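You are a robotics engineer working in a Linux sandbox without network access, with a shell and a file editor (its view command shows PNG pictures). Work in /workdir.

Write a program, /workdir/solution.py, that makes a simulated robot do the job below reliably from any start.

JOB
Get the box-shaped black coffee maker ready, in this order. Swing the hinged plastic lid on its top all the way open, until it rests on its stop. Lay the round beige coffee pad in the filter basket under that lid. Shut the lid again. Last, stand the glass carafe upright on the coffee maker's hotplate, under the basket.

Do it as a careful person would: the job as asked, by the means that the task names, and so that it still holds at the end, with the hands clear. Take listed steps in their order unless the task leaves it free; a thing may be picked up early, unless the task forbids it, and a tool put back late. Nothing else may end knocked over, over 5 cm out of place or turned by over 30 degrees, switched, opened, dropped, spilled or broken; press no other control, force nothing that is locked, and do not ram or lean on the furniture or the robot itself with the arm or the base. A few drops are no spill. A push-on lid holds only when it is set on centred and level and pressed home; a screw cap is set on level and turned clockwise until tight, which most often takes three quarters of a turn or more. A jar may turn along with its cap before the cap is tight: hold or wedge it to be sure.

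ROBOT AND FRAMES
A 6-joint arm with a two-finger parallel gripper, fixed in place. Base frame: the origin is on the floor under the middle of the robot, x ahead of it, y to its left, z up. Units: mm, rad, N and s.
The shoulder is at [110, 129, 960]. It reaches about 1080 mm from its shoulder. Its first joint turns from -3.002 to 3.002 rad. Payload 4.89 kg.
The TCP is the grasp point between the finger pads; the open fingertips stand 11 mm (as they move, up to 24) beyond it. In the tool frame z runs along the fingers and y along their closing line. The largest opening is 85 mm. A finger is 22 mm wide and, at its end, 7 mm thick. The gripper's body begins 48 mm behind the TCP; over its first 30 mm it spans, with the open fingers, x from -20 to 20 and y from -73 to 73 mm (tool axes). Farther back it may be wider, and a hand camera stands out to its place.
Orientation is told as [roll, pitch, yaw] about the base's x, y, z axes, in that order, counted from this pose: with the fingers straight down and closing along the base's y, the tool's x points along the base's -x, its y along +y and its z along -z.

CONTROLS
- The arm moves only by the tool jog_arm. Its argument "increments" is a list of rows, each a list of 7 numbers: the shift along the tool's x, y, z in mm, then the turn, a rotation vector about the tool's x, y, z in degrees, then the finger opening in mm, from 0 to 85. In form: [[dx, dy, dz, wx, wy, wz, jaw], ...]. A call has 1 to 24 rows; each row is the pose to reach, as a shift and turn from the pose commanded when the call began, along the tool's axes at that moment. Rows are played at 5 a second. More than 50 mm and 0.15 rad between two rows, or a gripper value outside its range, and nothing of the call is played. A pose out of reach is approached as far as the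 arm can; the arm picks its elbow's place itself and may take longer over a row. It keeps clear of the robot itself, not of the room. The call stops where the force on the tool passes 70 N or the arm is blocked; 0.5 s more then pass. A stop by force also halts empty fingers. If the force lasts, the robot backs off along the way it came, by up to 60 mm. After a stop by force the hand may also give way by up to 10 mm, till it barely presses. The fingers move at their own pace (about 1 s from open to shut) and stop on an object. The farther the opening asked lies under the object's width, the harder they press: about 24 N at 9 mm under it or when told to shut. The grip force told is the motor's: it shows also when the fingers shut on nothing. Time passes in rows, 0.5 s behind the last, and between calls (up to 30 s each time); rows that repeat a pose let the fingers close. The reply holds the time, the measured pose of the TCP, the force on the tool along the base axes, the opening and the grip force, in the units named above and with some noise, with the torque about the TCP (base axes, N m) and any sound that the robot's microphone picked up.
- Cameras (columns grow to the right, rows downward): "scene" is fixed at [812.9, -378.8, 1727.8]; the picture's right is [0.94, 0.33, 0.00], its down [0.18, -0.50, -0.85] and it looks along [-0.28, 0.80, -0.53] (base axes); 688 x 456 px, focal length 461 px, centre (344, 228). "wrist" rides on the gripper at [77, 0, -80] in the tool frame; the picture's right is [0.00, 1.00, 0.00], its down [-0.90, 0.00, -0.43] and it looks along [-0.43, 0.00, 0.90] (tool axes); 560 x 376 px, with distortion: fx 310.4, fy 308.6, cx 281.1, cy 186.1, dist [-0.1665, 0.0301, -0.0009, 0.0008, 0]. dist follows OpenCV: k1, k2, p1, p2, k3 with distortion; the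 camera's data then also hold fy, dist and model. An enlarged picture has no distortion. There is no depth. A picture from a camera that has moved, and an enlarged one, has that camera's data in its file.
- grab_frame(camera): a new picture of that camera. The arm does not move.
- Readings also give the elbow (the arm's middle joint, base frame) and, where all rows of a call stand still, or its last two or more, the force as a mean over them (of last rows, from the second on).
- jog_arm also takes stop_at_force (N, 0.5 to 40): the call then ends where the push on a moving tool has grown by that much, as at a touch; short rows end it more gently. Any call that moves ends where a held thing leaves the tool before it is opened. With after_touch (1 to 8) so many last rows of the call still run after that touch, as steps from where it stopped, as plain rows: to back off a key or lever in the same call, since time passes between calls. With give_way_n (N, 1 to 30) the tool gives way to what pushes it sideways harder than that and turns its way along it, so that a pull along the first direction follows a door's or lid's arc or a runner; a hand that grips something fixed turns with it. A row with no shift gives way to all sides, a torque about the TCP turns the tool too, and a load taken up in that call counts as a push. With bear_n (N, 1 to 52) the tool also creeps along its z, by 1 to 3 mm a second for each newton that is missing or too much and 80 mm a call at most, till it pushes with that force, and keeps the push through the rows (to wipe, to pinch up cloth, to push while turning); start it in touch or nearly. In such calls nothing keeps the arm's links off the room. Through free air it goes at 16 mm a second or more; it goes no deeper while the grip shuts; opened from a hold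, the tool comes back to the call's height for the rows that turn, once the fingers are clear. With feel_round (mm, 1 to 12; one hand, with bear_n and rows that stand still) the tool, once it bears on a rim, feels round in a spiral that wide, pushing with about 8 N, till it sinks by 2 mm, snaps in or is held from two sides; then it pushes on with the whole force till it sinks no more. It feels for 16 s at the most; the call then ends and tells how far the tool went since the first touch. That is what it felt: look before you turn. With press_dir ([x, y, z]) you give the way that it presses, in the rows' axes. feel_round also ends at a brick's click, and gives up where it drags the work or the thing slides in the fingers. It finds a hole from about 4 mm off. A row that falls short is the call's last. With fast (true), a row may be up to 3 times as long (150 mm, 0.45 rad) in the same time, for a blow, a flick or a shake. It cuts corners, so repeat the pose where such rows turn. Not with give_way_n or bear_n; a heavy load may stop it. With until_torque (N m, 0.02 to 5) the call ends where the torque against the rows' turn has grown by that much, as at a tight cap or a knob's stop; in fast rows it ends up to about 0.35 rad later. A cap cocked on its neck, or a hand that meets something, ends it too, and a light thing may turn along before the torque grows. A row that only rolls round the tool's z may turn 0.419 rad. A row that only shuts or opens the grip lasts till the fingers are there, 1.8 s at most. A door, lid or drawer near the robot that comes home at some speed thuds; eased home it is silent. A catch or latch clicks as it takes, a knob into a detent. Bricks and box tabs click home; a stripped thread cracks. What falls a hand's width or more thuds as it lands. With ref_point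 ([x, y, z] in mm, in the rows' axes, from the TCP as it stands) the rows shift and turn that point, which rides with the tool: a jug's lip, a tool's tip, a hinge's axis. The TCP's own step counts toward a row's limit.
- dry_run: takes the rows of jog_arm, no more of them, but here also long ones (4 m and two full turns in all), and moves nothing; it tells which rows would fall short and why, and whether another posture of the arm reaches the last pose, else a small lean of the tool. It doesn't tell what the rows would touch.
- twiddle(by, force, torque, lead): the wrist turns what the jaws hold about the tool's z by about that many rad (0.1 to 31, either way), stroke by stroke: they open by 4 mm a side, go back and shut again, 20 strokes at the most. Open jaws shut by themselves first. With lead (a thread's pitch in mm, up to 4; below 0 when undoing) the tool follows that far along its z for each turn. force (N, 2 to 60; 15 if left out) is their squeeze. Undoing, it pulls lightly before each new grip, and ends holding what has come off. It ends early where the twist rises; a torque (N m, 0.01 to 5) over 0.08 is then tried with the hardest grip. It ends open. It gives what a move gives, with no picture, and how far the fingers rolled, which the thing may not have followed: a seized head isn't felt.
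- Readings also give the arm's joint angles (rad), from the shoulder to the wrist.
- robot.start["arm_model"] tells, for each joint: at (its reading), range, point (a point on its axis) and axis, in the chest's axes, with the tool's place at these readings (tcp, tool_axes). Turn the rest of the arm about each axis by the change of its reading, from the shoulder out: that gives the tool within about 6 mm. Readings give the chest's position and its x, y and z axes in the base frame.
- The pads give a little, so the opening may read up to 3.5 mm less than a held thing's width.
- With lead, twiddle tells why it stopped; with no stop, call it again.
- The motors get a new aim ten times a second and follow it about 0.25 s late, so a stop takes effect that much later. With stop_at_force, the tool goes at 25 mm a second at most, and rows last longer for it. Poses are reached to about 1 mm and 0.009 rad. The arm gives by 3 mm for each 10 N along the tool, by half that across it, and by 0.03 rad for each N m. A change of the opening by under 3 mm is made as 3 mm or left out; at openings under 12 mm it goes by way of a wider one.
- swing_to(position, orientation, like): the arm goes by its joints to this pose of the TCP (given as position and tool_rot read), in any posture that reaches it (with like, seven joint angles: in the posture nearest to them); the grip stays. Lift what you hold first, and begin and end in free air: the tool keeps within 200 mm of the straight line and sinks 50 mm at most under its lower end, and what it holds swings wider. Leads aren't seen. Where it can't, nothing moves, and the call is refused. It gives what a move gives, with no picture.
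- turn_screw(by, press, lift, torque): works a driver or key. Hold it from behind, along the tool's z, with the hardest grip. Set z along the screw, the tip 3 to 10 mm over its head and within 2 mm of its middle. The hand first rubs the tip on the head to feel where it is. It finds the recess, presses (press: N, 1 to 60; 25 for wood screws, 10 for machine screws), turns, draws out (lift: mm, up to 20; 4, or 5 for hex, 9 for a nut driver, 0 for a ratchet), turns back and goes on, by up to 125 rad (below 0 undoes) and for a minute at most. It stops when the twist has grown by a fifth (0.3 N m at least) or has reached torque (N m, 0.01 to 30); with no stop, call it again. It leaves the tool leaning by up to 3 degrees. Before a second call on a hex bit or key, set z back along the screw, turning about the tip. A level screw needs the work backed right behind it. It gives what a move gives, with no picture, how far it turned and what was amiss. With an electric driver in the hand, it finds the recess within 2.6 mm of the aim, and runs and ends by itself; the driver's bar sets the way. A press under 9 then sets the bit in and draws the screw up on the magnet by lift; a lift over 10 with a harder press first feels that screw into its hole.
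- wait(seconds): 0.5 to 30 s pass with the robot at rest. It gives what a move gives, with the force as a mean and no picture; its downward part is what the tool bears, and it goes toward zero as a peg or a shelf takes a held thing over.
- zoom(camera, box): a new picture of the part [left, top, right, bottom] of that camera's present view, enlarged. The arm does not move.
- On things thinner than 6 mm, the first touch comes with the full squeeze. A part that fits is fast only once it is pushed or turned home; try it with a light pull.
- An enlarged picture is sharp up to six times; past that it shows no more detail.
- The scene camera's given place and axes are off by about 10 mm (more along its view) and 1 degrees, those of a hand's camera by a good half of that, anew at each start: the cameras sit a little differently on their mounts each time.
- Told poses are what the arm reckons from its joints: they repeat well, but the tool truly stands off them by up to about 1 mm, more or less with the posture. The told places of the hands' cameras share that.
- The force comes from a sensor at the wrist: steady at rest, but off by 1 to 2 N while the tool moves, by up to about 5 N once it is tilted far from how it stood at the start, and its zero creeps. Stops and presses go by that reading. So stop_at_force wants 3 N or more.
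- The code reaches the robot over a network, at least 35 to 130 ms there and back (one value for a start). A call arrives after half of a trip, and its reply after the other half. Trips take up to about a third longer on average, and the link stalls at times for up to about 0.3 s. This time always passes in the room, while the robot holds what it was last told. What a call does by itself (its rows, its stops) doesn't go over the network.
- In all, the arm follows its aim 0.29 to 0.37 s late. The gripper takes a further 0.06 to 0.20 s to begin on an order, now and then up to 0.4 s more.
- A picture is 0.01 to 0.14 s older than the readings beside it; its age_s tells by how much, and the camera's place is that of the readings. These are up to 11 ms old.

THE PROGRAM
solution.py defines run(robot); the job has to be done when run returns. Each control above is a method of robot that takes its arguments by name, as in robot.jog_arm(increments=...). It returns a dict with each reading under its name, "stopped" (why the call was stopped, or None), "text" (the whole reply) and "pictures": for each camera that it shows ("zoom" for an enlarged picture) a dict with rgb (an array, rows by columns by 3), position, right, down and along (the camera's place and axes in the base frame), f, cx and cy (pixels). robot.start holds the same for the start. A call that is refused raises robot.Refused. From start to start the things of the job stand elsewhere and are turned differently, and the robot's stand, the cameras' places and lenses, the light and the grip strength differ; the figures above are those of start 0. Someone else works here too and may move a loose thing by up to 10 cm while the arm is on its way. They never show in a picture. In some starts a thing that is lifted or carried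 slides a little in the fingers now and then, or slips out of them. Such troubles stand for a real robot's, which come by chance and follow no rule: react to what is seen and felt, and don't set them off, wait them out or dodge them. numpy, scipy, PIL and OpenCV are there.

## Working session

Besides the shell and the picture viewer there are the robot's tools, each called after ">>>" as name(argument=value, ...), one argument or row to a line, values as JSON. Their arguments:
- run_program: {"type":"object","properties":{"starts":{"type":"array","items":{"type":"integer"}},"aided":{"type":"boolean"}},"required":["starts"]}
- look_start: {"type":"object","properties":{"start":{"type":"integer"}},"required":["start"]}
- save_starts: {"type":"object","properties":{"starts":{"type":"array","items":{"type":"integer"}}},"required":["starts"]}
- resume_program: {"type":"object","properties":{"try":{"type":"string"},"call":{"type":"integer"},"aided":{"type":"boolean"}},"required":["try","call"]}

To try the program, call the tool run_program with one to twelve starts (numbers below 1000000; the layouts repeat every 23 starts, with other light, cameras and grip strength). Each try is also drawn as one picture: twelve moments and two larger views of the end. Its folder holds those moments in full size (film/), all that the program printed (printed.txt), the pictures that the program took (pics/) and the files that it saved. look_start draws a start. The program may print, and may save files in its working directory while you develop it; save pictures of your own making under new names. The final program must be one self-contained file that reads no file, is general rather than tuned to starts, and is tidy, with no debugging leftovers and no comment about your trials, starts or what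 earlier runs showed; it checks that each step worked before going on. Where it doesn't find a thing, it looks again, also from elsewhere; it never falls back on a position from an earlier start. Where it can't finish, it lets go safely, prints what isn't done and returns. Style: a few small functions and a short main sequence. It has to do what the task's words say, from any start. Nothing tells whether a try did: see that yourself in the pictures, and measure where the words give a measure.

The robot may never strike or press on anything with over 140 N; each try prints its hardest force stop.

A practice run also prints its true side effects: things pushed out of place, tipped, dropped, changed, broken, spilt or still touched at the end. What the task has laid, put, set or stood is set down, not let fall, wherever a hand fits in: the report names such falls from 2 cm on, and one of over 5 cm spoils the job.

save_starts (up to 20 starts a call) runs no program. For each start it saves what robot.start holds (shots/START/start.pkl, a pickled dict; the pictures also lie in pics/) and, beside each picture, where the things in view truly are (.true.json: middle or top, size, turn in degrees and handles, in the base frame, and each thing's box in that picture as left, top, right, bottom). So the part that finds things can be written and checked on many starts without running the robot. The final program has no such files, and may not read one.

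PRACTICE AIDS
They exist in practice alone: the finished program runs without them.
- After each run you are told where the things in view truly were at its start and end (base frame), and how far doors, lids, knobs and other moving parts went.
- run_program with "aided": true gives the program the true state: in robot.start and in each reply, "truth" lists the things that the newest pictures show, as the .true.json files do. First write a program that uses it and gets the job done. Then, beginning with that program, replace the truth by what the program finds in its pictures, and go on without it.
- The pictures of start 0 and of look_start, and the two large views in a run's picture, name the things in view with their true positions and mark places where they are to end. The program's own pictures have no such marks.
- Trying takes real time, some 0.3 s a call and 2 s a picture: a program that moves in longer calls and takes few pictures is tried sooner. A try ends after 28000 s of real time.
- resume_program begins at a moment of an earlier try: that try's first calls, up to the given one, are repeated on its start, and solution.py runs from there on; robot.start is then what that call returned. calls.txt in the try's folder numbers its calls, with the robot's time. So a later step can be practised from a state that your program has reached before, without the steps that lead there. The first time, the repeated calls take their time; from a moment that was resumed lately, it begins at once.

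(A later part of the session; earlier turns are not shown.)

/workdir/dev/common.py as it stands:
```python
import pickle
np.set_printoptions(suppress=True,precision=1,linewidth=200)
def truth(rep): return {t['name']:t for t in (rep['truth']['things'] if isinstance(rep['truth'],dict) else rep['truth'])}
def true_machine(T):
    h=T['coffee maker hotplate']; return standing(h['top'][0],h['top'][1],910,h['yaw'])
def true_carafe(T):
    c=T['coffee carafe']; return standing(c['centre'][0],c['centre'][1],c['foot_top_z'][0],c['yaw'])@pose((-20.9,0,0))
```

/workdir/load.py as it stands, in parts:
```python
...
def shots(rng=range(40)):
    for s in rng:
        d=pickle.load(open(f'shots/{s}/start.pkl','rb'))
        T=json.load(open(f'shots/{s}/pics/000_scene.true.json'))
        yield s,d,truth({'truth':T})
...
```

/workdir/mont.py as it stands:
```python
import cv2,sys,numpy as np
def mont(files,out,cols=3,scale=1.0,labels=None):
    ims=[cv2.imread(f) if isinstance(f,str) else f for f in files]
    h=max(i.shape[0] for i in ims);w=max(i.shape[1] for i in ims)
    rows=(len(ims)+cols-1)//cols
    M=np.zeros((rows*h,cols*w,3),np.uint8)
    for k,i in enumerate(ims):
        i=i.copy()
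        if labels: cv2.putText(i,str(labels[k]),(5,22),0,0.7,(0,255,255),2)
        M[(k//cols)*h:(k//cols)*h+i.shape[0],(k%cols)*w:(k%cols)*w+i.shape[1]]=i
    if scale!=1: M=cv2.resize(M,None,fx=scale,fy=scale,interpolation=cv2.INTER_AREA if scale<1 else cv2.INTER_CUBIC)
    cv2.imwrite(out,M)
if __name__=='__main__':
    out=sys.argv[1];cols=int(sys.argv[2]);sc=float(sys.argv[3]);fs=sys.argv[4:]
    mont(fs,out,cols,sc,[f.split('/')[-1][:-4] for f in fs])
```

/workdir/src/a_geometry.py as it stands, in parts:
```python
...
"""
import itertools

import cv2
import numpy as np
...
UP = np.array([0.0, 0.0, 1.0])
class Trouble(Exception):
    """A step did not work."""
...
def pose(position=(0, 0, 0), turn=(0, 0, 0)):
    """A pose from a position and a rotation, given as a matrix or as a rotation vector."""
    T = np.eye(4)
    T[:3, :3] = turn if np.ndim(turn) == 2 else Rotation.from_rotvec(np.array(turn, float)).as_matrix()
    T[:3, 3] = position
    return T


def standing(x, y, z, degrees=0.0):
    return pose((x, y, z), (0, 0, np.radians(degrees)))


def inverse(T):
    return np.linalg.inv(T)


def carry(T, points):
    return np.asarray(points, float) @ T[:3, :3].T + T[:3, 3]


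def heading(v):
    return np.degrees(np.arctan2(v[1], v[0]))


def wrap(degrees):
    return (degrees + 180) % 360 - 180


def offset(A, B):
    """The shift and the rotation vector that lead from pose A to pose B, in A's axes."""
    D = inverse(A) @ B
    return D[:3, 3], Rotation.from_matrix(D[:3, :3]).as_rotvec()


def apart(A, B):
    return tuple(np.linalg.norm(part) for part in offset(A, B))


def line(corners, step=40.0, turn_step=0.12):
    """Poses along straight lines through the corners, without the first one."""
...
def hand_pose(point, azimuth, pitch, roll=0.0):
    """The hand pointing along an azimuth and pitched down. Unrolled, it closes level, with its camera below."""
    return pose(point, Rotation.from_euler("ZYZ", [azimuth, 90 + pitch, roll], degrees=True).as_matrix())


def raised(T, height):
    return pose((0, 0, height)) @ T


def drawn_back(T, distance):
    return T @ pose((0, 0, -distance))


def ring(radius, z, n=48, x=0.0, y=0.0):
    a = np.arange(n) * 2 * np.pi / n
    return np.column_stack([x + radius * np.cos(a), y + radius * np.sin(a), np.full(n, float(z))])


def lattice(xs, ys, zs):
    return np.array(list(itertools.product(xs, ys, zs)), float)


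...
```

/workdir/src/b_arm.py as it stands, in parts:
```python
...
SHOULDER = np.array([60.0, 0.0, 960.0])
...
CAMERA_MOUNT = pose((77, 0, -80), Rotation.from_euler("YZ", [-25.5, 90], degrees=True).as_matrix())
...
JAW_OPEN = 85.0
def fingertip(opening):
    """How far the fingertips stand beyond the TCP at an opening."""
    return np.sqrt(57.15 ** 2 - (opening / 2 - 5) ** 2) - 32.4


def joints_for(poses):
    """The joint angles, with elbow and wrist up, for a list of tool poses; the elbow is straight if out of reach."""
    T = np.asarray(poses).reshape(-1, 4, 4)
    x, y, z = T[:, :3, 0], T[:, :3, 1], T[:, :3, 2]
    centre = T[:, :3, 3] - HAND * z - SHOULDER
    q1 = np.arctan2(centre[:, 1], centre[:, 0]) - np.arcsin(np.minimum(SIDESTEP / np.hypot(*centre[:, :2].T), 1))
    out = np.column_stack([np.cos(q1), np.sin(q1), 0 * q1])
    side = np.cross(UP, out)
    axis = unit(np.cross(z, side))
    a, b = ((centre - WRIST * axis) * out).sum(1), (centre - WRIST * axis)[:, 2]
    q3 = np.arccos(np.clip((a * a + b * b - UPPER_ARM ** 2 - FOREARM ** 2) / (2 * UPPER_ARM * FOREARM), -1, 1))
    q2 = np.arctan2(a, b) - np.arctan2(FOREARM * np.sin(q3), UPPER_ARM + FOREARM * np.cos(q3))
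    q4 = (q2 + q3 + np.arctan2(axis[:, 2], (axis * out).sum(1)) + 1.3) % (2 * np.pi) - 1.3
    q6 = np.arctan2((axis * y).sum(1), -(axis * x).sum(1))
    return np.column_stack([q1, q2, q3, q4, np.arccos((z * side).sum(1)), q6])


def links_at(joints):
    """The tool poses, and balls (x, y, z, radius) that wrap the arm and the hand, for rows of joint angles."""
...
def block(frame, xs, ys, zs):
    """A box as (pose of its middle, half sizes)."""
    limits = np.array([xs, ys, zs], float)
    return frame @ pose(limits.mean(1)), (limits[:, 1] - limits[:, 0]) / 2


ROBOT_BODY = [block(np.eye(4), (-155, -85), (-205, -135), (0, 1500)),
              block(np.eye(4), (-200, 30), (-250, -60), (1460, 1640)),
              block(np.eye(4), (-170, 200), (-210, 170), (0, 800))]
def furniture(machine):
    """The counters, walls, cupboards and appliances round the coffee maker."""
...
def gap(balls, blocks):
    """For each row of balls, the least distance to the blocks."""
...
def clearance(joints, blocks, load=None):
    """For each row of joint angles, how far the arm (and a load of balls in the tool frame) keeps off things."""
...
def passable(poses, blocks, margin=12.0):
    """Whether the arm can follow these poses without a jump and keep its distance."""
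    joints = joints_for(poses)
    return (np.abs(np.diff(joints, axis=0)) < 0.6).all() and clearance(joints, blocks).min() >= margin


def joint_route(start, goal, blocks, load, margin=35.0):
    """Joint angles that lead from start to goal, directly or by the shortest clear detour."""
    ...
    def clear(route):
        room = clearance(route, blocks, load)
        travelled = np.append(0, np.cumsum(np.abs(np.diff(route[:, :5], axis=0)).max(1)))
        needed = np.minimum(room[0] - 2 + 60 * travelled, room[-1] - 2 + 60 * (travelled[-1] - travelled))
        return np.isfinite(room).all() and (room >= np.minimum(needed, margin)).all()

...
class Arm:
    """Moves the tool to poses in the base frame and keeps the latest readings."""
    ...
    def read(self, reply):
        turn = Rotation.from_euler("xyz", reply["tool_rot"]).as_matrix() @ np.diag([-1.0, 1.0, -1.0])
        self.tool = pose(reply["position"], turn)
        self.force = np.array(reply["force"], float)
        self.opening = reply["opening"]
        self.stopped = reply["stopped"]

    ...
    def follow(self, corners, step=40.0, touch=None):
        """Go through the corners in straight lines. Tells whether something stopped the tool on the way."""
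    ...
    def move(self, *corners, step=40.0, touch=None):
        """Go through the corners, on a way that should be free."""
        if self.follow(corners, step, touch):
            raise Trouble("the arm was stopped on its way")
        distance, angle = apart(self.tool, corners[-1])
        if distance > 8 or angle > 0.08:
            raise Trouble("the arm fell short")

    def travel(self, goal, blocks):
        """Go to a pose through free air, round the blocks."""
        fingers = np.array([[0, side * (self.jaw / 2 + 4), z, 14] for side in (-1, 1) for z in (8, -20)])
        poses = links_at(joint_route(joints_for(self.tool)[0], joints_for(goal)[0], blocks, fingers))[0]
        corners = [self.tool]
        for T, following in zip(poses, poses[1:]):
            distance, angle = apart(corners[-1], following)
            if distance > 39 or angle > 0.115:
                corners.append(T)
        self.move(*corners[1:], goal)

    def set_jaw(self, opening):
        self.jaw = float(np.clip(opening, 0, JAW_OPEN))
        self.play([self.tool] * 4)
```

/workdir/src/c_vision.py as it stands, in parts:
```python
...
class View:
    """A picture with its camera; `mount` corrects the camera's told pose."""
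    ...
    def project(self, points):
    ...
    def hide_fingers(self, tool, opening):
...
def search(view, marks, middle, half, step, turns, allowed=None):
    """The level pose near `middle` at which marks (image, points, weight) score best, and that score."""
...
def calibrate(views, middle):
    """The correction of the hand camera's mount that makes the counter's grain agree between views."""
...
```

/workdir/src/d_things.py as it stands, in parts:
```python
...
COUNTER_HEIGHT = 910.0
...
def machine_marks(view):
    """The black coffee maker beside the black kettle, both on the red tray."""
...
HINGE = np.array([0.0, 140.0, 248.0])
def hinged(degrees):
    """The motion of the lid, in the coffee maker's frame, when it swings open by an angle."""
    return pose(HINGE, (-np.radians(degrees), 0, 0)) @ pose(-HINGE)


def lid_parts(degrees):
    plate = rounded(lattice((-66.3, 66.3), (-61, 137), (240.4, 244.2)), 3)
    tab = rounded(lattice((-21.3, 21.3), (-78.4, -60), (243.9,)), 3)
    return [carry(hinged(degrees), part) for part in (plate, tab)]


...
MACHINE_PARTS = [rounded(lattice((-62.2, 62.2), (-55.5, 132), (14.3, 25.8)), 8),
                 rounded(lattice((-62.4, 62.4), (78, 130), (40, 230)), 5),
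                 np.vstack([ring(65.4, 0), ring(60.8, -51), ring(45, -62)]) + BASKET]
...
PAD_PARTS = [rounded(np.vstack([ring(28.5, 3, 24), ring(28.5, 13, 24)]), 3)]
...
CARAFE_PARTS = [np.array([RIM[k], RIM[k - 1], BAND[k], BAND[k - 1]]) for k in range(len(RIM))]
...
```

```bash
cd /workdir; python3 - <<'EOF'
s=open('src/a_geometry.py').read()
s=s.replace("import itertools\n","import itertools\nfrom types import SimpleNamespace\n")
open('src/a_geometry.py','w').write(s)
s=open('src/d_things.py').read()
s+='''

def carafe_blocks(place):
    body = [block(place @ standing(0, 0, 0, turn), (-52, 52), (-30, 30), (0, 113)) for turn in (0, 60, 120)]
    return body + [block(place, (50, 99), (-7, 7), (20, 108))]


def handle_grips(pitches):
    return [hand_pose((82, 0, 90), 180, pitch) for pitch in pitches]


def rim_grips():
    """Grips on the carafe's band, which slopes inwards, at places away from the handle."""
    return [standing(0, 0, 0, turn) @ pose((0, 45, 108), (np.radians(11), 0, 0)) @ hand_pose((0, 0, 0), azimuth, pitch)
            for pitch in (75, 90, 60, 45) for azimuth in (0, 180) for turn in range(-30, 211, 15)]


def pad_grips(pitches):
    return [hand_pose((0, 0, 17 + 11 * np.cos(np.radians(pitch)) - 22 * (1 - np.sin(np.radians(pitch))) + 2.5),
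                      azimuth, pitch)
            for pitch in pitches for azimuth in sorted(range(-165, 181, 15), key=abs)]


PAD = SimpleNamespace(
    name="coffee pad", marks=pad_marks, least_score=0.45, turns=[0], image=not_beige, parts=PAD_PARTS,
    freedom=(15, 15, 0, 0, 0, 0), height=16, blocks=lambda place: [block(place, (-32, 32), (-32, 32), (0, 16))],
    grips=pad_grips((90, 80)), other_grips=pad_grips((70, 60, 50)), jaw_open=80, jaw_shut=55, widths=(58, 68), lift=25)
CARAFE = SimpleNamespace(
    name="carafe", marks=carafe_marks, least_score=0.3, turns=range(0, 360, 6), image=graininess, parts=CARAFE_PARTS,
    freedom=(15, 15, 0, 0, 0, 0.2), height=113, blocks=carafe_blocks,
    grips=handle_grips((30, 36, 25)), other_grips=rim_grips(), jaw_open=36, jaw_shut=0, widths=(3, 17), lift=25)
'''
open('src/d_things.py','w').write(s)
EOF
cat > src/e_kitchen.py <<'EOF'
# ---------------------------------------------------------------- finding things

class Kitchen:
    """The robot with what it knows of the room: the coffee maker, its lid's angle and the loose things."""

    def __init__(self, robot):
        self.robot, self.arm = robot, Arm(robot)
        self.mount = np.eye(4)
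        self.room = self.machine = None
        self.lid = 0.0
        self.places = {}

    def obstacles(self, but=None):
        blocks = furniture(self.room) + [block(self.machine, (-70, 70), (-88, 140), (0, 38)),
                                         block(self.machine, (-67, 67), (-63, 140), (174, 236)),
                                         block(self.machine, (-67, 67), (72, 140), (0, 236)),
                                         block(self.machine @ hinged(self.lid), (-69, 69), (-64, 140), (237, 247)),
                                         block(self.machine @ hinged(self.lid), (-24, 24), (-82, -60), (237, 247))]
        for thing in (PAD, CARAFE):
            if thing is not but and thing.name in self.places:
                blocks += thing.blocks(self.places[thing.name])
        return blocks

    def no_go(self):
        """What to keep off when travelling: loose things may stand anywhere on the counter."""
        return self.obstacles() + [block(self.room, (250, 870), (-2000, 0), (0, 113))]

    def go(self, goal):
        self.arm.travel(goal, self.no_go())

    def scene(self):
        return View(self.robot.grab_frame(camera="scene")["pictures"]["scene"])

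    def snap(self, points=None):
        """A picture from the hand camera, enlarged round the points if any are given."""
        view = View(self.robot.grab_frame(camera="wrist")["pictures"]["wrist"], self.mount)
        if points is not None:
            size, pixels = np.array(view.light.shape[::-1]), view.project(points)
            half = size * np.clip((np.ptp(pixels, axis=0) / size).max() / 2 + 0.03, 0.1, 0.5)
            middle = np.clip((pixels.min(0) + pixels.max(0)) / 2, half, size - half)
            box = np.round([*(middle - half), *(middle + half)]).astype(int).tolist()
            view = View(self.robot.zoom(camera="wrist", box=box)["pictures"]["zoom"], self.mount)
        view.hide_fingers(self.arm.tool, self.arm.opening)
        return view

    def aim(self, target, distance, azimuth, pitch, roll=0.0):
        """Point the hand camera at a target, from as near to the given side as the arm gets."""
        changes = sorted(itertools.product(range(-90, 181, 30), range(-50, 51, 10), range(-30, 31, 10)),
                         key=lambda change: abs(change[0]) / 3 + abs(change[1]) + abs(change[2]))
        poses = [hand_pose(target, azimuth + turn, pitch + tilt, roll) @ standing(0, 0, -distance - more, 90)
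                 @ inverse(CAMERA_MOUNT) for more, turn, tilt in changes]
        free = clearance(joints_for(poses), self.no_go(), finger_balls(JAW_OPEN)) > 30
        if not free.any():
            raise Trouble("there is no place to look from")
        self.arm.jaw = JAW_OPEN
        self.go(poses[free.argmax()])

    def on_counter(self, places):
        x, y, _ = np.moveaxis(carry(inverse(self.room), places), -1, 0)
        return (x < 820) & (y < -50) & (y > -1200) & ((x > 240) | ((x > 100) & (y > -165)))


def bearing(point):
    return heading(point - SHOULDER)


def find_machine(kitchen):
    """Spot the coffee maker with the scene camera and confirm it with the hand camera, looking round if need be."""
    middle = np.array([*SHOULDER[:2], COUNTER_HEIGHT])
    view = kitchen.scene()
    guess, _ = search(view, machine_marks(view), middle, 1000, 14, range(0, 360, 10))
    for azimuth in (np.clip(bearing(guess[:3, 3]), -70, 120), -60, -20, 20, 60, 100):
        kitchen.arm.travel(standing(*SHOULDER, azimuth) @ hand_pose((380, 0, 420), 0, 60), [])
        view = kitchen.snap()
        guess, score = search(view, machine_marks(view), middle, 1000, 8, range(0, 360, 4))
        if score > 1.8:
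            kitchen.room = kitchen.machine = guess
            return
    raise Trouble("the coffee maker is not to be seen")


def calibrate_camera(kitchen):
    middle = carry(kitchen.room, (380, -330, 0))
    views = []
    for x, y, distance, turn, pitch, roll in [(0, 0, 480, 0, 55, 0), (40, 60, 320, -45, 55, -35),
                                              (-30, 50, 420, 0, 65, -80), (80, 0, 340, 0, 45, 0),
                                              (40, -60, 420, 45, 55, 35), (-30, -50, 300, 0, 65, 80)]:
        target = carry(standing(*middle, bearing(middle)), (x, y, 0))
        kitchen.aim(target, distance, bearing(middle) + turn, pitch, roll)
        views.append(kitchen.snap())
    kitchen.mount = calibrate(views, middle)


def lid_angle(views, machine):
    hinge = machine @ pose(HINGE)
    fits = [fit(views, red_light, [part - HINGE for part in lid_parts(0)], hinge @ pose(turn=(-angle, 0, 0)),
                (0, 0, 0, 0.2, 0, 0), (14, 6, 3)) for angle in np.radians(range(0, 91, 6))]
    return -np.degrees(offset(hinge, max(fits, key=lambda found: found[1])[0])[1][0])


def measure_machine(kitchen):
    """Measure the coffee maker's place and its lid's angle from two sides."""
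    top = 250 + 220 * np.sin(np.radians(kitchen.lid))
    views = []
    for azimuth, pitch in ((130, 15), (78, 25)):
        kitchen.aim(carry(kitchen.machine, (0, 20, 0.52 * top)), 290 + 0.45 * top,
                    heading(kitchen.machine[:3, 0]) + azimuth, pitch)
        views.append(kitchen.snap(carry(kitchen.machine, lattice((-80, 80), (-70, 140), (0, top)))))
    for reaches in ((30, 20, 12, 8, 5), (5, 3, 2)):
        parts = MACHINE_PARTS + lid_parts(kitchen.lid)
        machine, share = fit(views, red_light, parts, kitchen.machine, (25, 25, 2, 0, 0, 0.1), reaches)
        kitchen.machine, kitchen.lid = machine, lid_angle(views, machine)
    if share < 0.55:
        raise Trouble("the coffee maker could not be measured")


def get_bearings(kitchen):
    find_machine(kitchen)
    calibrate_camera(kitchen)
    measure_machine(kitchen)
    kitchen.room = standing(*kitchen.machine[:2, 3], COUNTER_HEIGHT, heading(kitchen.machine[:3, 0]))


def locate(view, thing, near, within):
    """The exact pose of a thing that should stand near a point, or None."""
    guess, score = search(view, thing.marks(view), near, within, 3, thing.turns)
    place, share = fit([view], thing.image, thing.parts, guess, thing.freedom, (8, 5, 3, 2))
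    return place if score > thing.least_score and share > 0.5 else None


def wide_views(kitchen):
    """Pictures of the counter, from one place after another."""
    yield kitchen.scene()
    for turn, y in itertools.product((0, 35, -35), (-450, -200, -750)):
        target = carry(kitchen.room, (430, y, 0))
        kitchen.aim(target, 500, bearing(target) + turn, 50)
        yield kitchen.snap()


def find(kitchen, thing):
    """Spot a loose thing on the counter from afar and measure it from close by."""
    for view in wide_views(kitchen):
        guess, score = search(view, thing.marks(view), carry(kitchen.room, (480, -600, 0)), 700, 5,
                              thing.turns[::2], kitchen.on_counter)
        if score > thing.least_score:
            spot = guess[:3, 3]
            kitchen.aim(spot + thing.height / 2 * UP, 320, bearing(spot), 55)
            place = locate(kitchen.snap(ring(130, thing.height / 2) + spot), thing, spot, 120)
            if place is not None:
                kitchen.places[thing.name] = place
                return place
    raise Trouble(f"the {thing.name} is not to be seen")
EOF
python3 - <<'EOF'
s=open('/workdir/src/b_arm.py').read()
s=s.replace('''        fingers = np.array([[0, side * (self.jaw / 2 + 4), z, 14] for side in (-1, 1) for z in (8, -20)])
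        poses = links_at(joint_route(joints_for(self.tool)[0], joints_for(goal)[0], blocks, fingers))[0]
''','''        poses = links_at(joint_route(*joints_for([self.tool, goal]), blocks, finger_balls(self.jaw)))[0]
''')
s=s.replace('''def joints_for(poses):''','''def finger_balls(opening):
    return np.array([[0, side * (opening / 2 + 4), z, 14] for side in (-1, 1) for z in (8, -20)])


def joints_for(poses):''')
open('/workdir/src/b_arm.py','w').write(s)
EOF
cat > src/f_lid.py <<'EOF'
# ---------------------------------------------------------------- the lid

LID_STOP, SHELF_FRONT = 88.0, 119.0
UPPER_EDGE, LOWER_EDGE = -11.0, 11.0


def at_lid(kitchen, degrees, along, under, edge, pitch=30.0):
    """The hand with an edge of its shut fingertips at a point of the lid, measured from the hinge."""
    point = carry(kitchen.machine @ hinged(degrees), HINGE - (0, along, under))
    return hand_pose(point, heading(kitchen.machine[:3, 1]), pitch) @ pose((-edge, 0, -fingertip(0)))


def arc(first, last):
    return np.linspace(first, last, int(abs(last - first) / 4) + 2)


def reach_for(kitchen, goal, jaw, distance=70.0):
    """Come to a pose along the fingers' direction."""
    kitchen.go(drawn_back(goal, distance))
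    kitchen.arm.set_jaw(jaw)
    kitchen.arm.move(goal, step=5, touch=8)


def lift_lid(kitchen, degrees):
    """Swing the lid up with the fingertips under its tab."""
    arm = kitchen.arm
    reach_for(kitchen, at_lid(kitchen, kitchen.lid, 210, 20, UPPER_EDGE), 0)
    arm.move(*[at_lid(kitchen, angle, 210, 7, UPPER_EDGE) for angle in arc(kitchen.lid, degrees)])
    kitchen.lid = degrees
    arm.move(drawn_back(arm.tool, 60))


def draw_forward(kitchen, distance):
    """Slide the coffee maker forward by the basket's front wall."""
    arm = kitchen.arm
    pinch = kitchen.machine @ hand_pose((0, -58, 230), 90, 90, 90)
    choices = [pinch, pinch @ standing(0, 0, 0, 180)]
    pinch = choices[clearance(joints_for(choices), kitchen.obstacles()).argmax()]
    reach_for(kitchen, pinch, 30)
    arm.set_jaw(0)
    if arm.opening < 2:
        raise Trouble("the basket's wall was missed")
    arm.move(pose(-(distance + 4) * kitchen.machine[:3, 1]) @ pinch, step=3)
    kitchen.machine = kitchen.machine @ pose((0, -distance, 0))
    arm.set_jaw(30)
    arm.move(drawn_back(arm.tool, 70))


def press_to_stop(kitchen):
    arm = kitchen.arm
    reach_for(kitchen, at_lid(kitchen, kitchen.lid, 190, 22, UPPER_EDGE), 0, 50)
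    arm.move(at_lid(kitchen, LID_STOP - 3, 190, 10.5, UPPER_EDGE), step=8)
    arm.follow([at_lid(kitchen, LID_STOP + 1, 190, 10.5, UPPER_EDGE)], step=1.5, touch=5)
    kitchen.lid = LID_STOP
    arm.move(drawn_back(arm.tool, 8), step=1.5)
    arm.move(drawn_back(arm.tool, 50))


def open_lid(kitchen):
    """Open the lid to its stop. The shelf above is in its way, so the coffee maker has to come forward a little."""
    if kitchen.lid < 65:
        lift_lid(kitchen, 74)
    lid_end = carry(inverse(kitchen.room) @ kitchen.machine @ hinged(LID_STOP), (0, -82, 247))
    if lid_end[1] > SHELF_FRONT - 5:
        draw_forward(kitchen, lid_end[1] - SHELF_FRONT + 14)
    measure_machine(kitchen)
    press_to_stop(kitchen)
    measure_machine(kitchen)
    if kitchen.lid < LID_STOP - 1.5:
        raise Trouble("the lid is short of its stop")


def shut_lid(kitchen):
    """Hook the fingertips over the tab, lead the lid down and press it home."""
    arm = kitchen.arm
    first = min(kitchen.lid, LID_STOP)
    if first > 45:
        reach_for(kitchen, at_lid(kitchen, first, 232, -5, LOWER_EDGE, 25), 0)
        arm.follow([at_lid(kitchen, first, 213, -5, LOWER_EDGE, 25)], step=1.5, touch=4)
        along = np.linalg.norm(carry(arm.tool, (LOWER_EDGE, 0, fingertip(0))) - carry(kitchen.machine, HINGE)) - 1
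    else:
        along = 200
        reach_for(kitchen, at_lid(kitchen, first, along, -15, LOWER_EDGE, 25), 0)
    arm.move(*[at_lid(kitchen, angle, np.interp(angle, (25, 75), (200, along)), 0, LOWER_EDGE, 25)
               for angle in arc(first, 4)], step=15)
    arm.follow([at_lid(kitchen, -2, 200, 0, LOWER_EDGE, 25)], step=1.5, touch=8)
    kitchen.lid = 0.0
    arm.move(raised(arm.tool, 20), drawn_back(raised(arm.tool, 20), 50))
    measure_machine(kitchen)
    if kitchen.lid > 1.5:
        raise Trouble("the lid is not shut")
EOF
cat > dev/wrap.py <<'EOF'
LOG=dict(views=[]); LAST={}
class Spy:
    def __init__(s,r): s.r=r; s.start=r.start; s.Refused=r.Refused; s.n=0
    def __getattr__(s,name):
        f=getattr(s.r,name)
        def g(**k):
            s.n+=1; r=f(**k)
            if r.get('truth') and name in('grab_frame','zoom'): LAST.clear(); LAST.update(truth(r))
            if r.get('stopped') and name=='jog_arm': print(f'   [{s.n}] stop:',r['stopped'][:70],r['force'],r['opening'])
            elif name=='jog_arm' and 'out of reach' in r['text']: print(f'   [{s.n}]',[l for l in r['text'].split('\n') if 'out of reach' in l],r['joint angles'])
            return r
        return g
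def spy(name,after=None):
    f=globals()[name]
    def g(*a,**k):
        r=f(*a,**k)
        try: print(f'[{SPY.n}]',name,after(r,*a) if after else '')
        except Exception as e: print(name,'spy',repr(e))
        return r
    globals()[name]=g
def lid_true():
    t=LAST['coffee maker lid']; return {k:v for k,v in t.items() if k not in('name','size','box','foot_top_z','centre','handles')}
def err(E,T): a,b=offset(T,E); return f'{a} {np.degrees(b[2]):.1f}'
def spy_machine(r,k):
    h=LAST.get('coffee maker hotplate') if LAST else None
    return f'lid {k.lid:.1f} in room {err(k.machine,k.room)}'+(f' true lid {lid_true()} err {err(k.machine,true_machine(LAST))}' if h else '')
def keep_views():
    f=Kitchen.snap
    def g(self,*a):
        v=f(self,*a); LOG['views'].append(dict(n=SPY.n,rgb=v.rgb.astype(np.uint8),d={k:x for k,x in v.__dict__.items() if k not in('rgb','light')},tool=self.arm.tool,opening=self.arm.opening,truth=dict(LAST),machine=self.machine,room=self.room,lid=self.lid,places=dict(self.places))); return v
    Kitchen.snap=g
EOF
cat > dev/l1.py <<'EOF'
def run(robot):
    global SPY
    robot=SPY=Spy(robot); keep_views()
    spy('measure_machine',spy_machine); spy('find_machine',lambda r,k:err(k.machine,true_machine(LAST)))
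    for n in ('lift_lid','draw_forward','press_to_stop'): spy(n)
    k=Kitchen(robot)
    try:
        get_bearings(k); open_lid(k); shut_lid(k)
    finally: pickle.dump(LOG,open('log.pkl','wb'))
EOF
cat > mk.sh <<'EOF'
#!/bin/sh
cd /workdir
for f in src/*.py; do cat $f; echo; echo; done | python3 -c "
import re,sys
print(re.sub(r'\n{4,}','\n\n\n',sys.stdin.read()).rstrip())" > solution.py
[ $# -gt 0 ] && cat dev/common.py dev/wrap.py "$@" >> solution.py
python3 -m py_compile solution.py
EOF
chmod +x mk.sh; ./mk.sh dev/l1.py
```

```text
(no output)
```

>>> run_program(
  starts=[0,13],
  aided=true,
)

```text
start 0: the program crashed; ended at 35 s after 19 calls; force stops 0; side effects: none; picture: runs/017_start0/film.png
truly, at the start (base frame, mm): coffee maker lid middle [392.0, 668.0, 1152.0], turned to -0.0 degrees (shut 0.0, open 88.0); coffee pad middle [711.0, 399.0, 918.0], turned -24.0 degrees; coffee carafe middle [914.0, 310.0, 966.0], turned -160.0 degrees; coffee maker hotplate top [392.0, 632.0, 948.0], turned 0.0 degrees
truly, at the end (base frame, mm): coffee maker lid middle [392.0, 668.0, 1152.0], turned to -0.0 degrees (shut 0.0, open 88.0); coffee pad middle [711.0, 399.0, 918.0], turned -24.0 degrees; coffee carafe middle [914.0, 310.0, 966.0], turned -160.0 degrees; coffee maker hotplate top [392.0, 632.0, 948.0], turned 0.0 degrees; coffee maker power switch middle [427.0, 554.0, 926.0], turned to -0.0 degrees (shut 0.0, open 50.0); coffee maker middle [392.0, 669.0, 1030.0], turned 0.0 degrees; kettle lid middle [219.0, 627.0, 1130.0], turned to -0.0 degrees (shut 0.0, open 82.0); coffee tray middle [296.0, 647.0, 918.0], turned 0.0 degrees; mug middle [590.0, 808.0, 1399.0], turned 68.0 degrees
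truly, parts that move: coffee maker lid turns from 0 (shut) to 88 (open) degrees: -0 at the start, -0 to -0 on the way, -0 at the end; kettle lid turns from 0 (shut) to 82 (open) degrees: -0 at the start, -0 to -0 on the way, -0 at the end; coffee maker power switch turns from 0 (shut) to 50 (open) degrees: -0 at the start, -0 to -0 on the way, -0 at the end; toaster browning dial turns from 0 (shut) to 250 (open) degrees: 100 at the start, 100 to 100 on the way, 100 at the end
[3] find_machine [  4. -16.   0.] 0.0
Traceback (most recent call last):
  File "solution.py", line 901, in run
    get_bearings(k); open_lid(k); shut_lid(k)
    ~~~~~~~~~~~~^^^
  File "solution.py", line 730, in get_bearings
    measure_machine(kitchen)
    ~~~~~~~~~~~~~~~^^^^^^^^^
  File "solution.py", line 878, in g
    r=f(*a,**k)
  File "solution.py", line 716, in measure_machine
    kitchen.aim(carry(kitchen.machine, (0, 20, 0.52 * top)), 290 + 0.45 * top,
    ~~~~~~~~~~~^^^^^^^^^^^^^^^^^^^^^^^^^^^^^^^^^^^^^^^^^^^^^^^^^^^^^^^^^^^^^^^
  File "solution.py", line 666, in aim
    self.go(poses[free.argmax()])
    ~~~~~~~^^^^^^^^^^^^^^^^^^^^^^
  File "solution.py", line 639, in go
    self.arm.travel(goal, self.no_go())
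    ~~~~~~~~~~~~~~~^^^^^^^^^^^^^^^^^^^^
  File "solution.py", line 283, in travel
    poses = links_at(joint_route(*joints_for([self.tool, goal]), blocks, finger_balls(self.jaw)))[0]
                     ~~~~~~~~~~~^^^^^^^^^^^^^^^^^^^^^^^^^^^^^^^^^^^^^^^^^^^^^^^^^^^^^^^^^^^^^^^^
  File "solution.py", line 235, in joint_route
    raise Trouble("there is no clear way for the arm")
<run_path>.Trouble: there is no clear way for the arm

start 13: the program crashed; ended at 0 s after 1 calls; force stops 0; side effects: none; picture: runs/017_start13/film.png
truly, at the start (base frame, mm): coffee maker lid middle [618.0, -392.0, 1152.0], turned to -0.0 degrees (shut 0.0, open 88.0); coffee pad middle [104.0, -706.0, 918.0], turned 169.0 degrees; coffee carafe middle [160.0, -940.0, 966.0], turned 116.0 degrees; coffee maker hotplate top [582.0, -392.0, 948.0], turned -90.0 degrees; kettle lid middle [577.0, -219.0, 1130.0], turned to -0.0 degrees (shut 0.0, open 82.0)
truly, at the end (base frame, mm): coffee maker lid middle [618.0, -392.0, 1152.0], turned to -0.0 degrees (shut 0.0, open 88.0); coffee pad middle [104.0, -706.0, 918.0], turned 169.0 degrees; coffee carafe middle [160.0, -940.0, 966.0], turned 116.0 degrees; coffee maker hotplate top [582.0, -392.0, 948.0], turned -90.0 degrees; kettle lid middle [577.0, -219.0, 1130.0], turned to -0.0 degrees (shut 0.0, open 82.0)
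truly, parts that move: coffee maker lid turns from 0 (shut) to 88 (open) degrees: -0 at the start, -0 to -0 on the way, -0 at the end; kettle lid turns from 0 (shut) to 82 (open) degrees: -0 at the start, -0 to -0 on the way, -0 at the end
Traceback (most recent call last):
  File "solution.py", line 901, in run
    get_bearings(k); open_lid(k); shut_lid(k)
    ~~~~~~~~~~~~^^^
  File "solution.py", line 728, in get_bearings
    find_machine(kitchen)
    ~~~~~~~~~~~~^^^^^^^^^
  File "solution.py", line 878, in g
    r=f(*a,**k)
  File "solution.py", line 683, in find_machine
    kitchen.arm.travel(standing(*SHOULDER, azimuth) @ hand_pose((380, 0, 420), 0, 60), [])
    ~~~~~~~~~~~~~~~~~~^^^^^^^^^^^^^^^^^^^^^^^^^^^^^^^^^^^^^^^^^^^^^^^^^^^^^^^^^^^^^^^^^^^^
  File "solution.py", line 283, in travel
    poses = links_at(joint_route(*joints_for([self.tool, goal]), blocks, finger_balls(self.jaw)))[0]
                     ~~~~~~~~~~~^^^^^^^^^^^^^^^^^^^^^^^^^^^^^^^^^^^^^^^^^^^^^^^^^^^^^^^^^^^^^^^^
  File "solution.py", line 235, in joint_route
    raise Trouble("there is no clear way for the arm")
<run_path>.Trouble: there is no clear way for the arm
```

```bash
cd /workdir; cat > src/g_carry.py <<'EOF'
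# ---------------------------------------------------------------- the pad and the carafe

BASKET_FLOOR, HOTPLATE = 179.0, 38.0
APPROACH = 100.0


def hand_path(thing, grip, way):
    """The tool's poses for taking a thing with a grip, carrying it along a way and leaving it there."""
    poses = [T @ grip for T in [way[0], *line(way, 30, 0.15)]]
    return [drawn_back(poses[0], APPROACH), *poses, drawn_back(poses[-1], APPROACH)]


def workable(kitchen, thing, places, grips):
    """For each place and grip, whether the hand can come and go there."""
    poses = (np.array(places)[:, None] @ np.array(grips)).reshape(-1, 4, 4)
    room = [clearance(joints_for(drawn_back(poses, back)), kitchen.obstacles(thing)) for back in (0, APPROACH)]
    return (np.min(room, axis=0) > 8).reshape(len(places), len(grips))


def choose(kitchen, thing, grips, ways):
    """The first of the ways, with the first of the grips, that the arm can follow; or None."""
    fitting = workable(kitchen, thing, [way[-1] for way in ways], grips) & workable(kitchen, thing, ways[0][:1], grips)
    for i, j in np.argwhere(fitting)[:300]:
        if passable(hand_path(thing, grips[j], ways[i]), kitchen.obstacles(thing), 8):
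            return grips[j], ways[i]
    return None


def ways_home(kitchen, thing, place):
    """Ways over the counter that take a thing to its place in the coffee maker, those with least turning first."""
    turned = heading((inverse(kitchen.machine) @ place)[:3, 0])
    if thing is PAD:
        lift, turns = 135, sorted(range(0, 360, 20), key=lambda turn: abs(wrap(turn - turned)))
        points = [(280, -110, lift), (150, -90, lift), (125, -60, 262), (0, 2.6, 262), (0, 2.6, BASKET_FLOOR)]
    else:
        lift, turns = thing.lift, (-90, -105, -75, -120, -60)
        points = [(310, -110, lift), (200, -80, lift), (160, -80, HOTPLATE + 13), (0, -60, HOTPLATE + 13),
                  (0, 0, HOTPLATE + 13), (0, 0, HOTPLATE)]
    return [[place, raised(place, lift)] + [kitchen.machine @ standing(*point, turn) for point in points]
            for turn in turns]


def ways_nearer(kitchen, thing, place):
    """Ways to free spots on the counter, first those from where the thing can be taken home with least effort."""
    spots = [kitchen.room @ standing(x, y, 0, turn) for x in (335, 400, 470) for y in range(-700, -199, 100)
             for turn in range(0, 360, 20)]
    others = [other[:3, 3] for name, other in kitchen.places.items() if name != thing.name]
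    spots = [spot for spot in spots if all(np.linalg.norm(spot[:3, 3] - other) > 190 for other in others)]
    good = workable(kitchen, thing, spots, thing.grips).sum(1) / len(thing.grips)
    costs = [np.linalg.norm(spot[:3, 3] - SHOULDER) + 0.3 * apart(place, spot)[0] + 60 * apart(place, spot)[1]
             for spot in spots] - 1000 * good
    return [[place, raised(place, thing.lift), raised(spots[k], thing.lift), spots[k]] for k in np.argsort(costs)]


def holds(arm, thing):
    return thing.widths[0] < arm.opening < thing.widths[1]


def take(kitchen, thing, place, grip):
    """Grip a thing, after a last look at whether it still stands there."""
    arm = kitchen.arm
    arm.jaw = thing.jaw_open
    kitchen.go(drawn_back(place @ grip, APPROACH))
    seen = locate(kitchen.snap(), thing, place[:3, 3], 120)
    if seen is not None and thing is PAD:
        seen = pose(seen[:3, 3], place[:3, :3])
    if seen is None or apart(seen, place)[0] > 8 or apart(seen, place)[1] > 0.1:
        raise Trouble(f"the {thing.name} has moved")
    arm.move(drawn_back(seen @ grip, 50), seen @ grip, step=5, touch=6)
    arm.set_jaw(thing.jaw_shut)
    if not holds(arm, thing):
        raise Trouble(f"the {thing.name} was missed")


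def set_down(arm, thing, goal):
    """Lower what is held until it stands and let go of it. Tells whether it came to rest at the goal's height."""
    arm.follow([raised(goal, 9)], step=5, touch=6)
    arm.follow([raised(goal, -9)], step=1.5, touch=5)
    rests = holds(arm, thing) and abs(arm.tool[2, 3] - goal[2, 3]) < 8
    arm.set_jaw(thing.jaw_open)
    arm.move(drawn_back(arm.tool, APPROACH), step=25)
    return rests


def transfer(kitchen, thing, grip, way):
    """Carry a thing along a way. If that fails while it is held, put it back where it stood."""
    arm = kitchen.arm
    take(kitchen, thing, way[0], grip)
    del kitchen.places[thing.name]
    path = [T @ grip for T in line(way[:-1], 30, 0.12)]
    try:
        arm.move(*path, step=31)
    except Trouble:
        if holds(arm, thing):
            reached = np.argmin([apart(arm.tool, T)[0] for T in path])
            arm.follow(path[reached::-1])
            set_down(arm, thing, way[0] @ grip)
        raise
    if not set_down(arm, thing, way[-1] @ grip):
        raise Trouble(f"the {thing.name} did not come to rest where it should")


def bring_home(kitchen, thing):
    """Put a thing into the coffee maker; first move it to a handier spot if the arm cannot do that at once."""
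    for _ in range(4):
        place = find(kitchen, thing)
        plan = choose(kitchen, thing, thing.grips, ways_home(kitchen, thing, place))
        if plan:
            return transfer(kitchen, thing, *plan)
        plan = choose(kitchen, thing, thing.grips + thing.other_grips, ways_nearer(kitchen, thing, place))
        if not plan:
            break
        transfer(kitchen, thing, *plan)
    raise Trouble(f"the {thing.name} is out of reach")


def lay_pad(kitchen):
    find(kitchen, CARAFE)
    bring_home(kitchen, PAD)


def stand_carafe(kitchen):
    bring_home(kitchen, CARAFE)
EOF
cat > mock.py <<'EOF'
import sys
exec(open('load.py').read())
class Fake:
    """kinematics only"""
    def __init__(s,d): s.start=d; s.Refused=RuntimeError
def install(d,T,rng=None,move=0):
    M=true_machine(T); C=true_carafe(T); P=standing(*T['coffee pad']['centre'][:2],910)
    if move:
        for X in (C,P):
            while True:
                a=rng.uniform(0,6.3); Y=X[:3,3]+rng.uniform(0,move)*np.array([np.cos(a),np.sin(a),0]); x,y,_=carry(inverse(M),Y)
                o=(P if X is C else C)[:3,3]
                if (x>305 if X is C else x>285) and np.linalg.norm(Y-o)>(100 if (X is C) else 100) and np.linalg.norm((Y if X is P else o)-carry(C,(85,0,0)))>45: X[:3,3]=Y; break
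        C[:3,:3]=(C@standing(0,0,0,rng.uniform(-30,30) if move<101 else rng.uniform(0,360)))[:3,:3]
    W=dict(machine=M,log=[],n=0); W[PAD.name]=P; W[CARAFE.name]=C
    def play(self,poses,**o):
        for a,b in zip([self.tool]+poses,poses):
            dd,aa=apart(a,b); assert dd<50 and aa<.15,(dd,aa)
        q=joints_for([self.tool]+poses)
        if np.abs(np.diff(q,axis=0)).max()>.7: W['log'].append('JUMP')
        if 'k' in W and W['k'].room is not None:
            c=clearance(q,W['k'].obstacles(W.get('held')) if 0 else furniture(W['k'].room)).min()
            if c<5: W['log'].append(f'near{c:.0f}')
        self.tool=poses[-1]; self.stopped=None; W['n']+=len(poses)
        self.opening={0:10,55:62}.get(self.jaw,self.jaw)
    Arm.play=play
    g=globals()
    def find_machine(k):
        k.arm.travel(lookout(np.clip(bearing(M[:3,3]),-70,120)),[]); k.room=k.machine=M
    g['find_machine']=find_machine; Kitchen.snap=lambda s,*a:None; Kitchen.scene=lambda s:None
    g['calibrate']=lambda *a:np.eye(4)
    g['fit']=lambda v,i,p,start,*a:(start,1); g['lid_angle']=lambda v,m:W['k'].lid
    def find(k,thing):
        spot=W[thing.name][:3,3]; k.aim(spot+thing.height/2*UP,320,bearing(spot),55); k.places[thing.name]=W[thing.name]; return W[thing.name]
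    g['find']=find; g['locate']=lambda v,thing,near,w:W[thing.name]
    def transfer(k,thing,grip,way):
        TRANSFER(k,thing,grip,way); W[thing.name]=way[-1] if thing is CARAFE else pose(way[-1][:3,3])
        W['log'].append(f"{thing.name[-3:]}:p{np.degrees(np.arcsin(-grip[2,2])):.0f}"+(f">{err(way[-1],k.room)}" if len(way)==4 else f"@{heading((inverse(k.machine)@way[-1])[:3,0]):.0f}"))
    g['transfer']=transfer
    def sd(arm,thing,goal): arm.move(goal); arm.set_jaw(thing.jaw_open); arm.move(drawn_back(arm.tool,APPROACH)); return True
    g['set_down']=sd
    for n in ('pad_in_basket','carafe_on_hotplate'): g[n]=lambda k:np.linalg.norm(W[PAD.name if not k.lid<5 else CARAFE.name][:2,3]-k.machine[:2,3])<30
    return W
def err(E,T): a,b=offset(T,E); return f'({a[0]:.0f},{a[1]:.0f},{np.degrees(b[2]):.0f})'
TRANSFER=transfer
import traceback
def one(s,d,T,steps,rng=None,move=0):
    W=install(d,T,rng,move); k=W['k']=Kitchen(Fake(d)); t=time.time(); head=f'{s} C{err(W[CARAFE.name],W["machine"])} P{err(W[PAD.name],W["machine"])}'
    try:
        for st in steps: st(k)
    except Trouble as e: W['log'].append('FAIL '+str(e)+' '+'>'.join(f.name for f in traceback.extract_tb(e.__traceback__)[1:]))
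    return head,W['log'],W['n'],round(time.time()-t,1)
if __name__=='__main__':
    for s,d,T in shots(eval(sys.argv[1]) if len(sys.argv)>1 else range(23)):
        h,l,n,t=one(s,d,T,(get_bearings,open_lid,lay_pad,shut_lid,stand_carafe)); print(h,*l,n,t)
EOF
python3 - <<'EOF'
s=open('/workdir/src/e_kitchen.py').read()
s=s.replace("standing(*SHOULDER, azimuth) @ hand_pose((380, 0, 420), 0, 60)","lookout(azimuth)")
s=s.replace('''def find_machine''','''def lookout(azimuth):
    """A pose high above the robot's stand from which the hand camera looks out into the room."""
    return standing(*SHOULDER, azimuth) @ hand_pose((400, 0, 340), 0, 65)


def find_machine''')
open('/workdir/src/e_kitchen.py','w').write(s)
EOF
cat > t.py <<'EOF'
exec(open('load.py').read())
for r,z,p in ((380,420,60),(400,340,65),(420,340,60),(380,300,65),(400,400,70)):
    Ts=[standing(*SHOULDER,a)@hand_pose((r,0,z),0,p) for a in range(-70,121,10)]
    print(r,z,p,clearance(joints_for(Ts),[]).round(),np.degrees(joints_for(Ts)[7]))
EOF
python3 t.py; time python3 mock.py
```

```text
380 420 60 [-51. -28.  -5.   9.  13.  16.  20.  24.  27.  24.  19.  13.   6. -26. -55. -51. -36. -72. -95. -63.] [-31.2 -27.9  85.6  83.9  75.  -27.6]
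400 340 65 [-45. -15.   5.  13.  21.  29.  36.  39.  38.  37.  35.  26.  -6. -35. -59. -35. -46. -80. -81. -48.] [-26.7 -26.8  95.7  91.4  79.  -24.6]
420 340 60 [-46. -14.  13.  20.  27.  35.  42.  45.  44.  43.  42.  25.  -7. -36. -60. -35. -48. -82. -80. -47.] [-26.6 -27.   98.4  98.7  77.1 -23.5]
380 300 65 [-35. -17.   7.  28.  37.  40.  44.  47.  50.  53.  53.  27. -10. -45. -77. -60. -59. -86. -76. -44.] [-28.8 -31.6 103.8  94.5  78.2 -26.5]
400 400 70 [-42.  -8.   6.  11.  15.  19.  23.  27.  30.  27.  22.  17.   9.  -8. -13.  -2. -11. -42. -69. -46.] [-25.  -20.1  80.   78.1  81.7 -23.6]
0 C(542,-315,-160) P(319,-233,0) near-42 FAIL there is no clear way for the arm get_bearings>measure_machine>aim>go>travel>joint_route 126 3.0
1 C(627,-543,-19) P(343,-209,0) near-32 FAIL there is no clear way for the arm get_bearings>measure_machine>aim>go>travel>joint_route 121 2.6
2 C(645,-537,-179) P(339,-225,90) FAIL there is no clear way for the arm get_bearings>calibrate_camera>aim>go>travel>joint_route 31 2.1
3 C(483,-669,61) P(445,-214,45) FAIL there is no clear way for the arm open_lid>measure_machine>aim>go>travel>joint_route 338 3.6
4 C(543,-357,-107) P(380,-202,0) near-9 FAIL there is no clear way for the arm get_bearings>measure_machine>aim>go>travel>joint_route 134 2.3
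5 C(538,-828,129) P(304,-226,45) FAIL there is no clear way for the arm open_lid>measure_machine>aim>go>travel>joint_route 338 3.3
6 C(513,-380,30) P(332,-443,0) near-9 FAIL there is no clear way for the arm get_bearings>measure_machine>aim>go>travel>joint_route 135 2.3
7 C(463,-498,-85) P(323,-297,0) near-36 FAIL there is no clear way for the arm get_bearings>measure_machine>aim>go>travel>joint_route 124 2.1
8 C(552,-529,-112) P(524,-259,0) near-42 FAIL there is no clear way for the arm get_bearings>measure_machine>aim>go>travel>joint_route 124 2.8
9 C(384,-248,164) P(321,-392,45) FAIL there is no clear way for the arm open_lid>measure_machine>aim>go>travel>joint_route 283 3.6
10 C(544,-552,-128) P(360,-353,0) near-26 FAIL there is no clear way for the arm get_bearings>measure_machine>aim>go>travel>joint_route 126 2.4
11 C(495,-606,160) P(400,-246,0) near-19 FAIL there is no clear way for the arm get_bearings>measure_machine>aim>go>travel>joint_route 128 2.4
12 C(404,-358,-30) P(348,-192,45) pad:p50>(335,-600,40) pad:p90>(335,-600,40) pad:p90>(335,-600,40) pad:p90>(335,-600,40) FAIL the coffee pad is out of reach lay_pad>bring_home 598 10.9
13 C(567,-413,-154) P(314,-478,90) FAIL there is no clear way for the arm get_bearings>measure_machine>aim>go>travel>joint_route 143 4.2
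14 C(637,-277,-100) P(431,-317,0) near-30 FAIL there is no clear way for the arm get_bearings>measure_machine>aim>go>travel>joint_route 122 2.2
15 C(446,-692,55) P(616,-336,45) FAIL there is no clear way for the arm open_lid>press_to_stop>reach_for>go>travel>joint_route 296 4.7
16 C(384,-288,-103) P(541,-201,0) near-26 FAIL there is no clear way for the arm get_bearings>measure_machine>aim>go>travel>joint_route 126 2.3
17 C(630,-493,163) P(555,-276,45) FAIL there is no clear way for the arm open_lid>measure_machine>aim>go>travel>joint_route 276 4.9
18 C(551,-364,-91) P(313,-316,0) near-26 FAIL there is no clear way for the arm get_bearings>measure_machine>aim>go>travel>joint_route 127 2.3
19 C(394,-383,81) P(334,-186,0) near-36 FAIL there is no clear way for the arm get_bearings>measure_machine>aim>go>travel>joint_route 124 2.3
20 C(530,-538,95) P(584,-271,0) near-26 FAIL there is no clear way for the arm get_bearings>measure_machine>aim>go>travel>joint_route 126 2.4
21 C(356,-463,24) P(385,-305,0) near-36 FAIL there is no clear way for the arm get_bearings>measure_machine>aim>go>travel>joint_route 124 2.2
22 C(503,-498,-27) P(622,-319,45) FAIL there is no clear way for the arm open_lid>draw_forward>reach_for>go>travel>joint_route 198 4.2
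real	1m15.663s
user	1m13.554s
sys	0m0.414s
```

```bash
cd /workdir; python3 - <<'EOF'
s=open('/workdir/src/e_kitchen.py').read()
s=s.replace("standing(*SHOULDER, azimuth) @ hand_pose((400, 0, 340), 0, 65)","links_at(np.radians([[azimuth - 8, -6, 48, 67, 90, 0]]))[0][0]")
open('/workdir/src/e_kitchen.py','w').write(s)
EOF
cat > t.py <<'EOF'
exec(open('mock.py').read().split("if __name__")[0])
print(clearance(joints_for([lookout(a) for a in range(-70,121,10)]),[]).round(),lookout(0)[:3,3])
JR=joint_route
def joint_route(a,b,blocks,load):
    try: return JR(a,b,blocks,load)
    except Trouble:
        q=np.linspace(a,b,16); print(np.degrees(a),np.degrees(b)); print(clearance(q,blocks,load).round())
        T,balls=links_at(q[[0,8,-1]]); print(np.array([gap(balls,[bl]) for bl in blocks+ROBOT_BODY]).T.round()); raise
for s,d,T in shots([0,2,3,13,15,22]):
    h,l,n,t=one(s,d,T,(get_bearings,open_lid)); print(h,*l,n,t)
EOF
python3 t.py
```

```text
[ -2.   5.  13.  20.  25.  25.  25.  25.  25.  25.  24.  20.  18.  16.  16.  16.  15.   8.  -2. -13.] [ 485.4   75.5 1496.9]
[  14.3   28.4   58.7   60.2   46.8 -126.6] [  6.7 -28.3 142.1 142.3  35.3 -56.4]
[90. 90. 90. 90. 90. 83. 60. 42. 31. 29. 29. 32. 38. 45. 48. 47.]
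[[247. 212. 498. 500. 321. 200. 175. 372. 326. 273. 285. 198. 298. 195. 205.  99. 218. 216.  90.]
 [281. 257. 688. 574. 371. 326. 361. 502. 401. 197. 287. 198. 326. 194. 182. 170. 122.  31.  90.]
 [241. 326. 848. 609. 433. 491. 567. 663. 488. 174. 262. 222. 355. 221. 216. 269.  47.  66.  90.]]
0 C(542,-315,-160) P(319,-233,0) FAIL there is no clear way for the arm get_bearings>measure_machine>aim>go>travel>joint_route>joint_route 135 3.0
[ 12.  -17.3  91.6  74.4  90.   12. ] [-42.4  -6.   48.   67.   90.    0. ]
[35. 37. 39. 38. 37. 35. 34. 33. 32. 31. 30. 30. 29. 27. 26. 24.]
[[ 46.  35.  90.]
 [107.  32.  90.]
 [135.  24.  90.]]
2 C(645,-537,-179) P(339,-225,90) FAIL there is no clear way for the arm get_bearings>find_machine>travel>joint_route>joint_route 0 0.5
[ -47.8   35.9   23.9   27.4   50.3 -134.7] [-58.7 -29.6 102.7  71.1  40.5 -92.7]
[90. 90. 90. 90. 86. 64. 45. 33. 34. 30. 29. 25. 26. 25. 30. 34.]
[[253. 352. 516. 648. 437. 268. 186. 477. 508. 290. 384. 337. 442. 450. 464. 239. 248. 187.  90.]
 [250. 447. 713. 687. 476. 397. 383. 631. 575. 289. 393. 359. 471. 459. 458. 345. 132.  34.  90.]
 [249. 473. 858. 680. 470. 506. 530. 733. 589. 289. 387. 316. 435. 448. 450. 385. 149.  34.  90.]]
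3 C(483,-669,61) P(445,-214,45) FAIL there is no clear way for the arm open_lid>measure_machine>aim>go>travel>joint_route>joint_route 337 3.2
[ -85.5   32.7   50.5   48.9   51.8 -137.7] [-88.4 -24.9 112.   98.1  51.8 -72.6]
[85. 71. 58. 46. 37. 29. 23. 20. 27. 24. 25. 26. 30. 27. 35. 46.]
[[194. 212. 498. 500. 321. 200. 175. 372. 326. 218. 285. 198. 298. 195. 205.  99. 100.  85.  90.]
 [192. 332. 691. 535. 324. 296. 361. 514. 388. 190. 320. 188. 308. 181. 180. 236. 107.  27.  90.]
 [191. 398. 838. 550. 341. 415. 522. 642. 452. 145. 314. 193. 317. 187. 184. 317.  96.  46.  90.]]
13 C(567,-413,-154) P(314,-478,90) FAIL there is no clear way for the arm get_bearings>measure_machine>aim>go>travel>joint_route>joint_route 150 3.5
[ 10.9 -54.2 120.  113.2  73.4 -14.8] [ 21.5  -1.6  89.6 145.8  69.8 -12.2]
[47. 46. 39. 34. 22. 13. 10. 12. 17. 21. 28. 29. 25. 23. 25. 30.]
[[393. 344. 837. 705. 494. 527. 507. 749. 614. 312. 439. 339. 459. 425. 423. 340.  47.  63.  90.]
 [404. 350. 751. 550. 339. 370. 421. 656. 487. 253. 430. 273. 361. 271. 269. 347.  17.  54.  90.]
 [401. 355. 693. 384. 173. 226. 363. 554. 346. 176. 365. 175. 249. 107. 100. 349. 122.  30.  90.]]
15 C(446,-692,55) P(616,-336,45) FAIL there is no clear way for the arm open_lid>press_to_stop>reach_for>go>travel>joint_route>joint_route 287 4.8
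[ 16.9 -11.9  94.3 139.1  65.9 -15. ] [25.1  4.2 75.8 80.  90.  70.1]
[26. 25. 25. 24. 24. 24. 25. 25. 27. 29. 32. 35. 39. 44. 48. 42.]
[[305. 351. 703. 358. 147. 210. 373. 559. 352. 197. 379. 202. 269. 118. 108. 348.  60.  26.  90.]
 [314. 355. 699. 305.  94. 192. 369. 522. 288. 151. 336. 138. 187.  48.  46. 330. 110.  27.  90.]
 [322. 358. 703. 314. 119. 211. 373. 505. 248. 111. 294.  96. 121.  77.  81. 315. 163.  55.  90.]]
22 C(503,-498,-27) P(622,-319,45) FAIL there is no clear way for the arm open_lid>draw_forward>reach_for>go>travel>joint_route>joint_route 190 3.9
```

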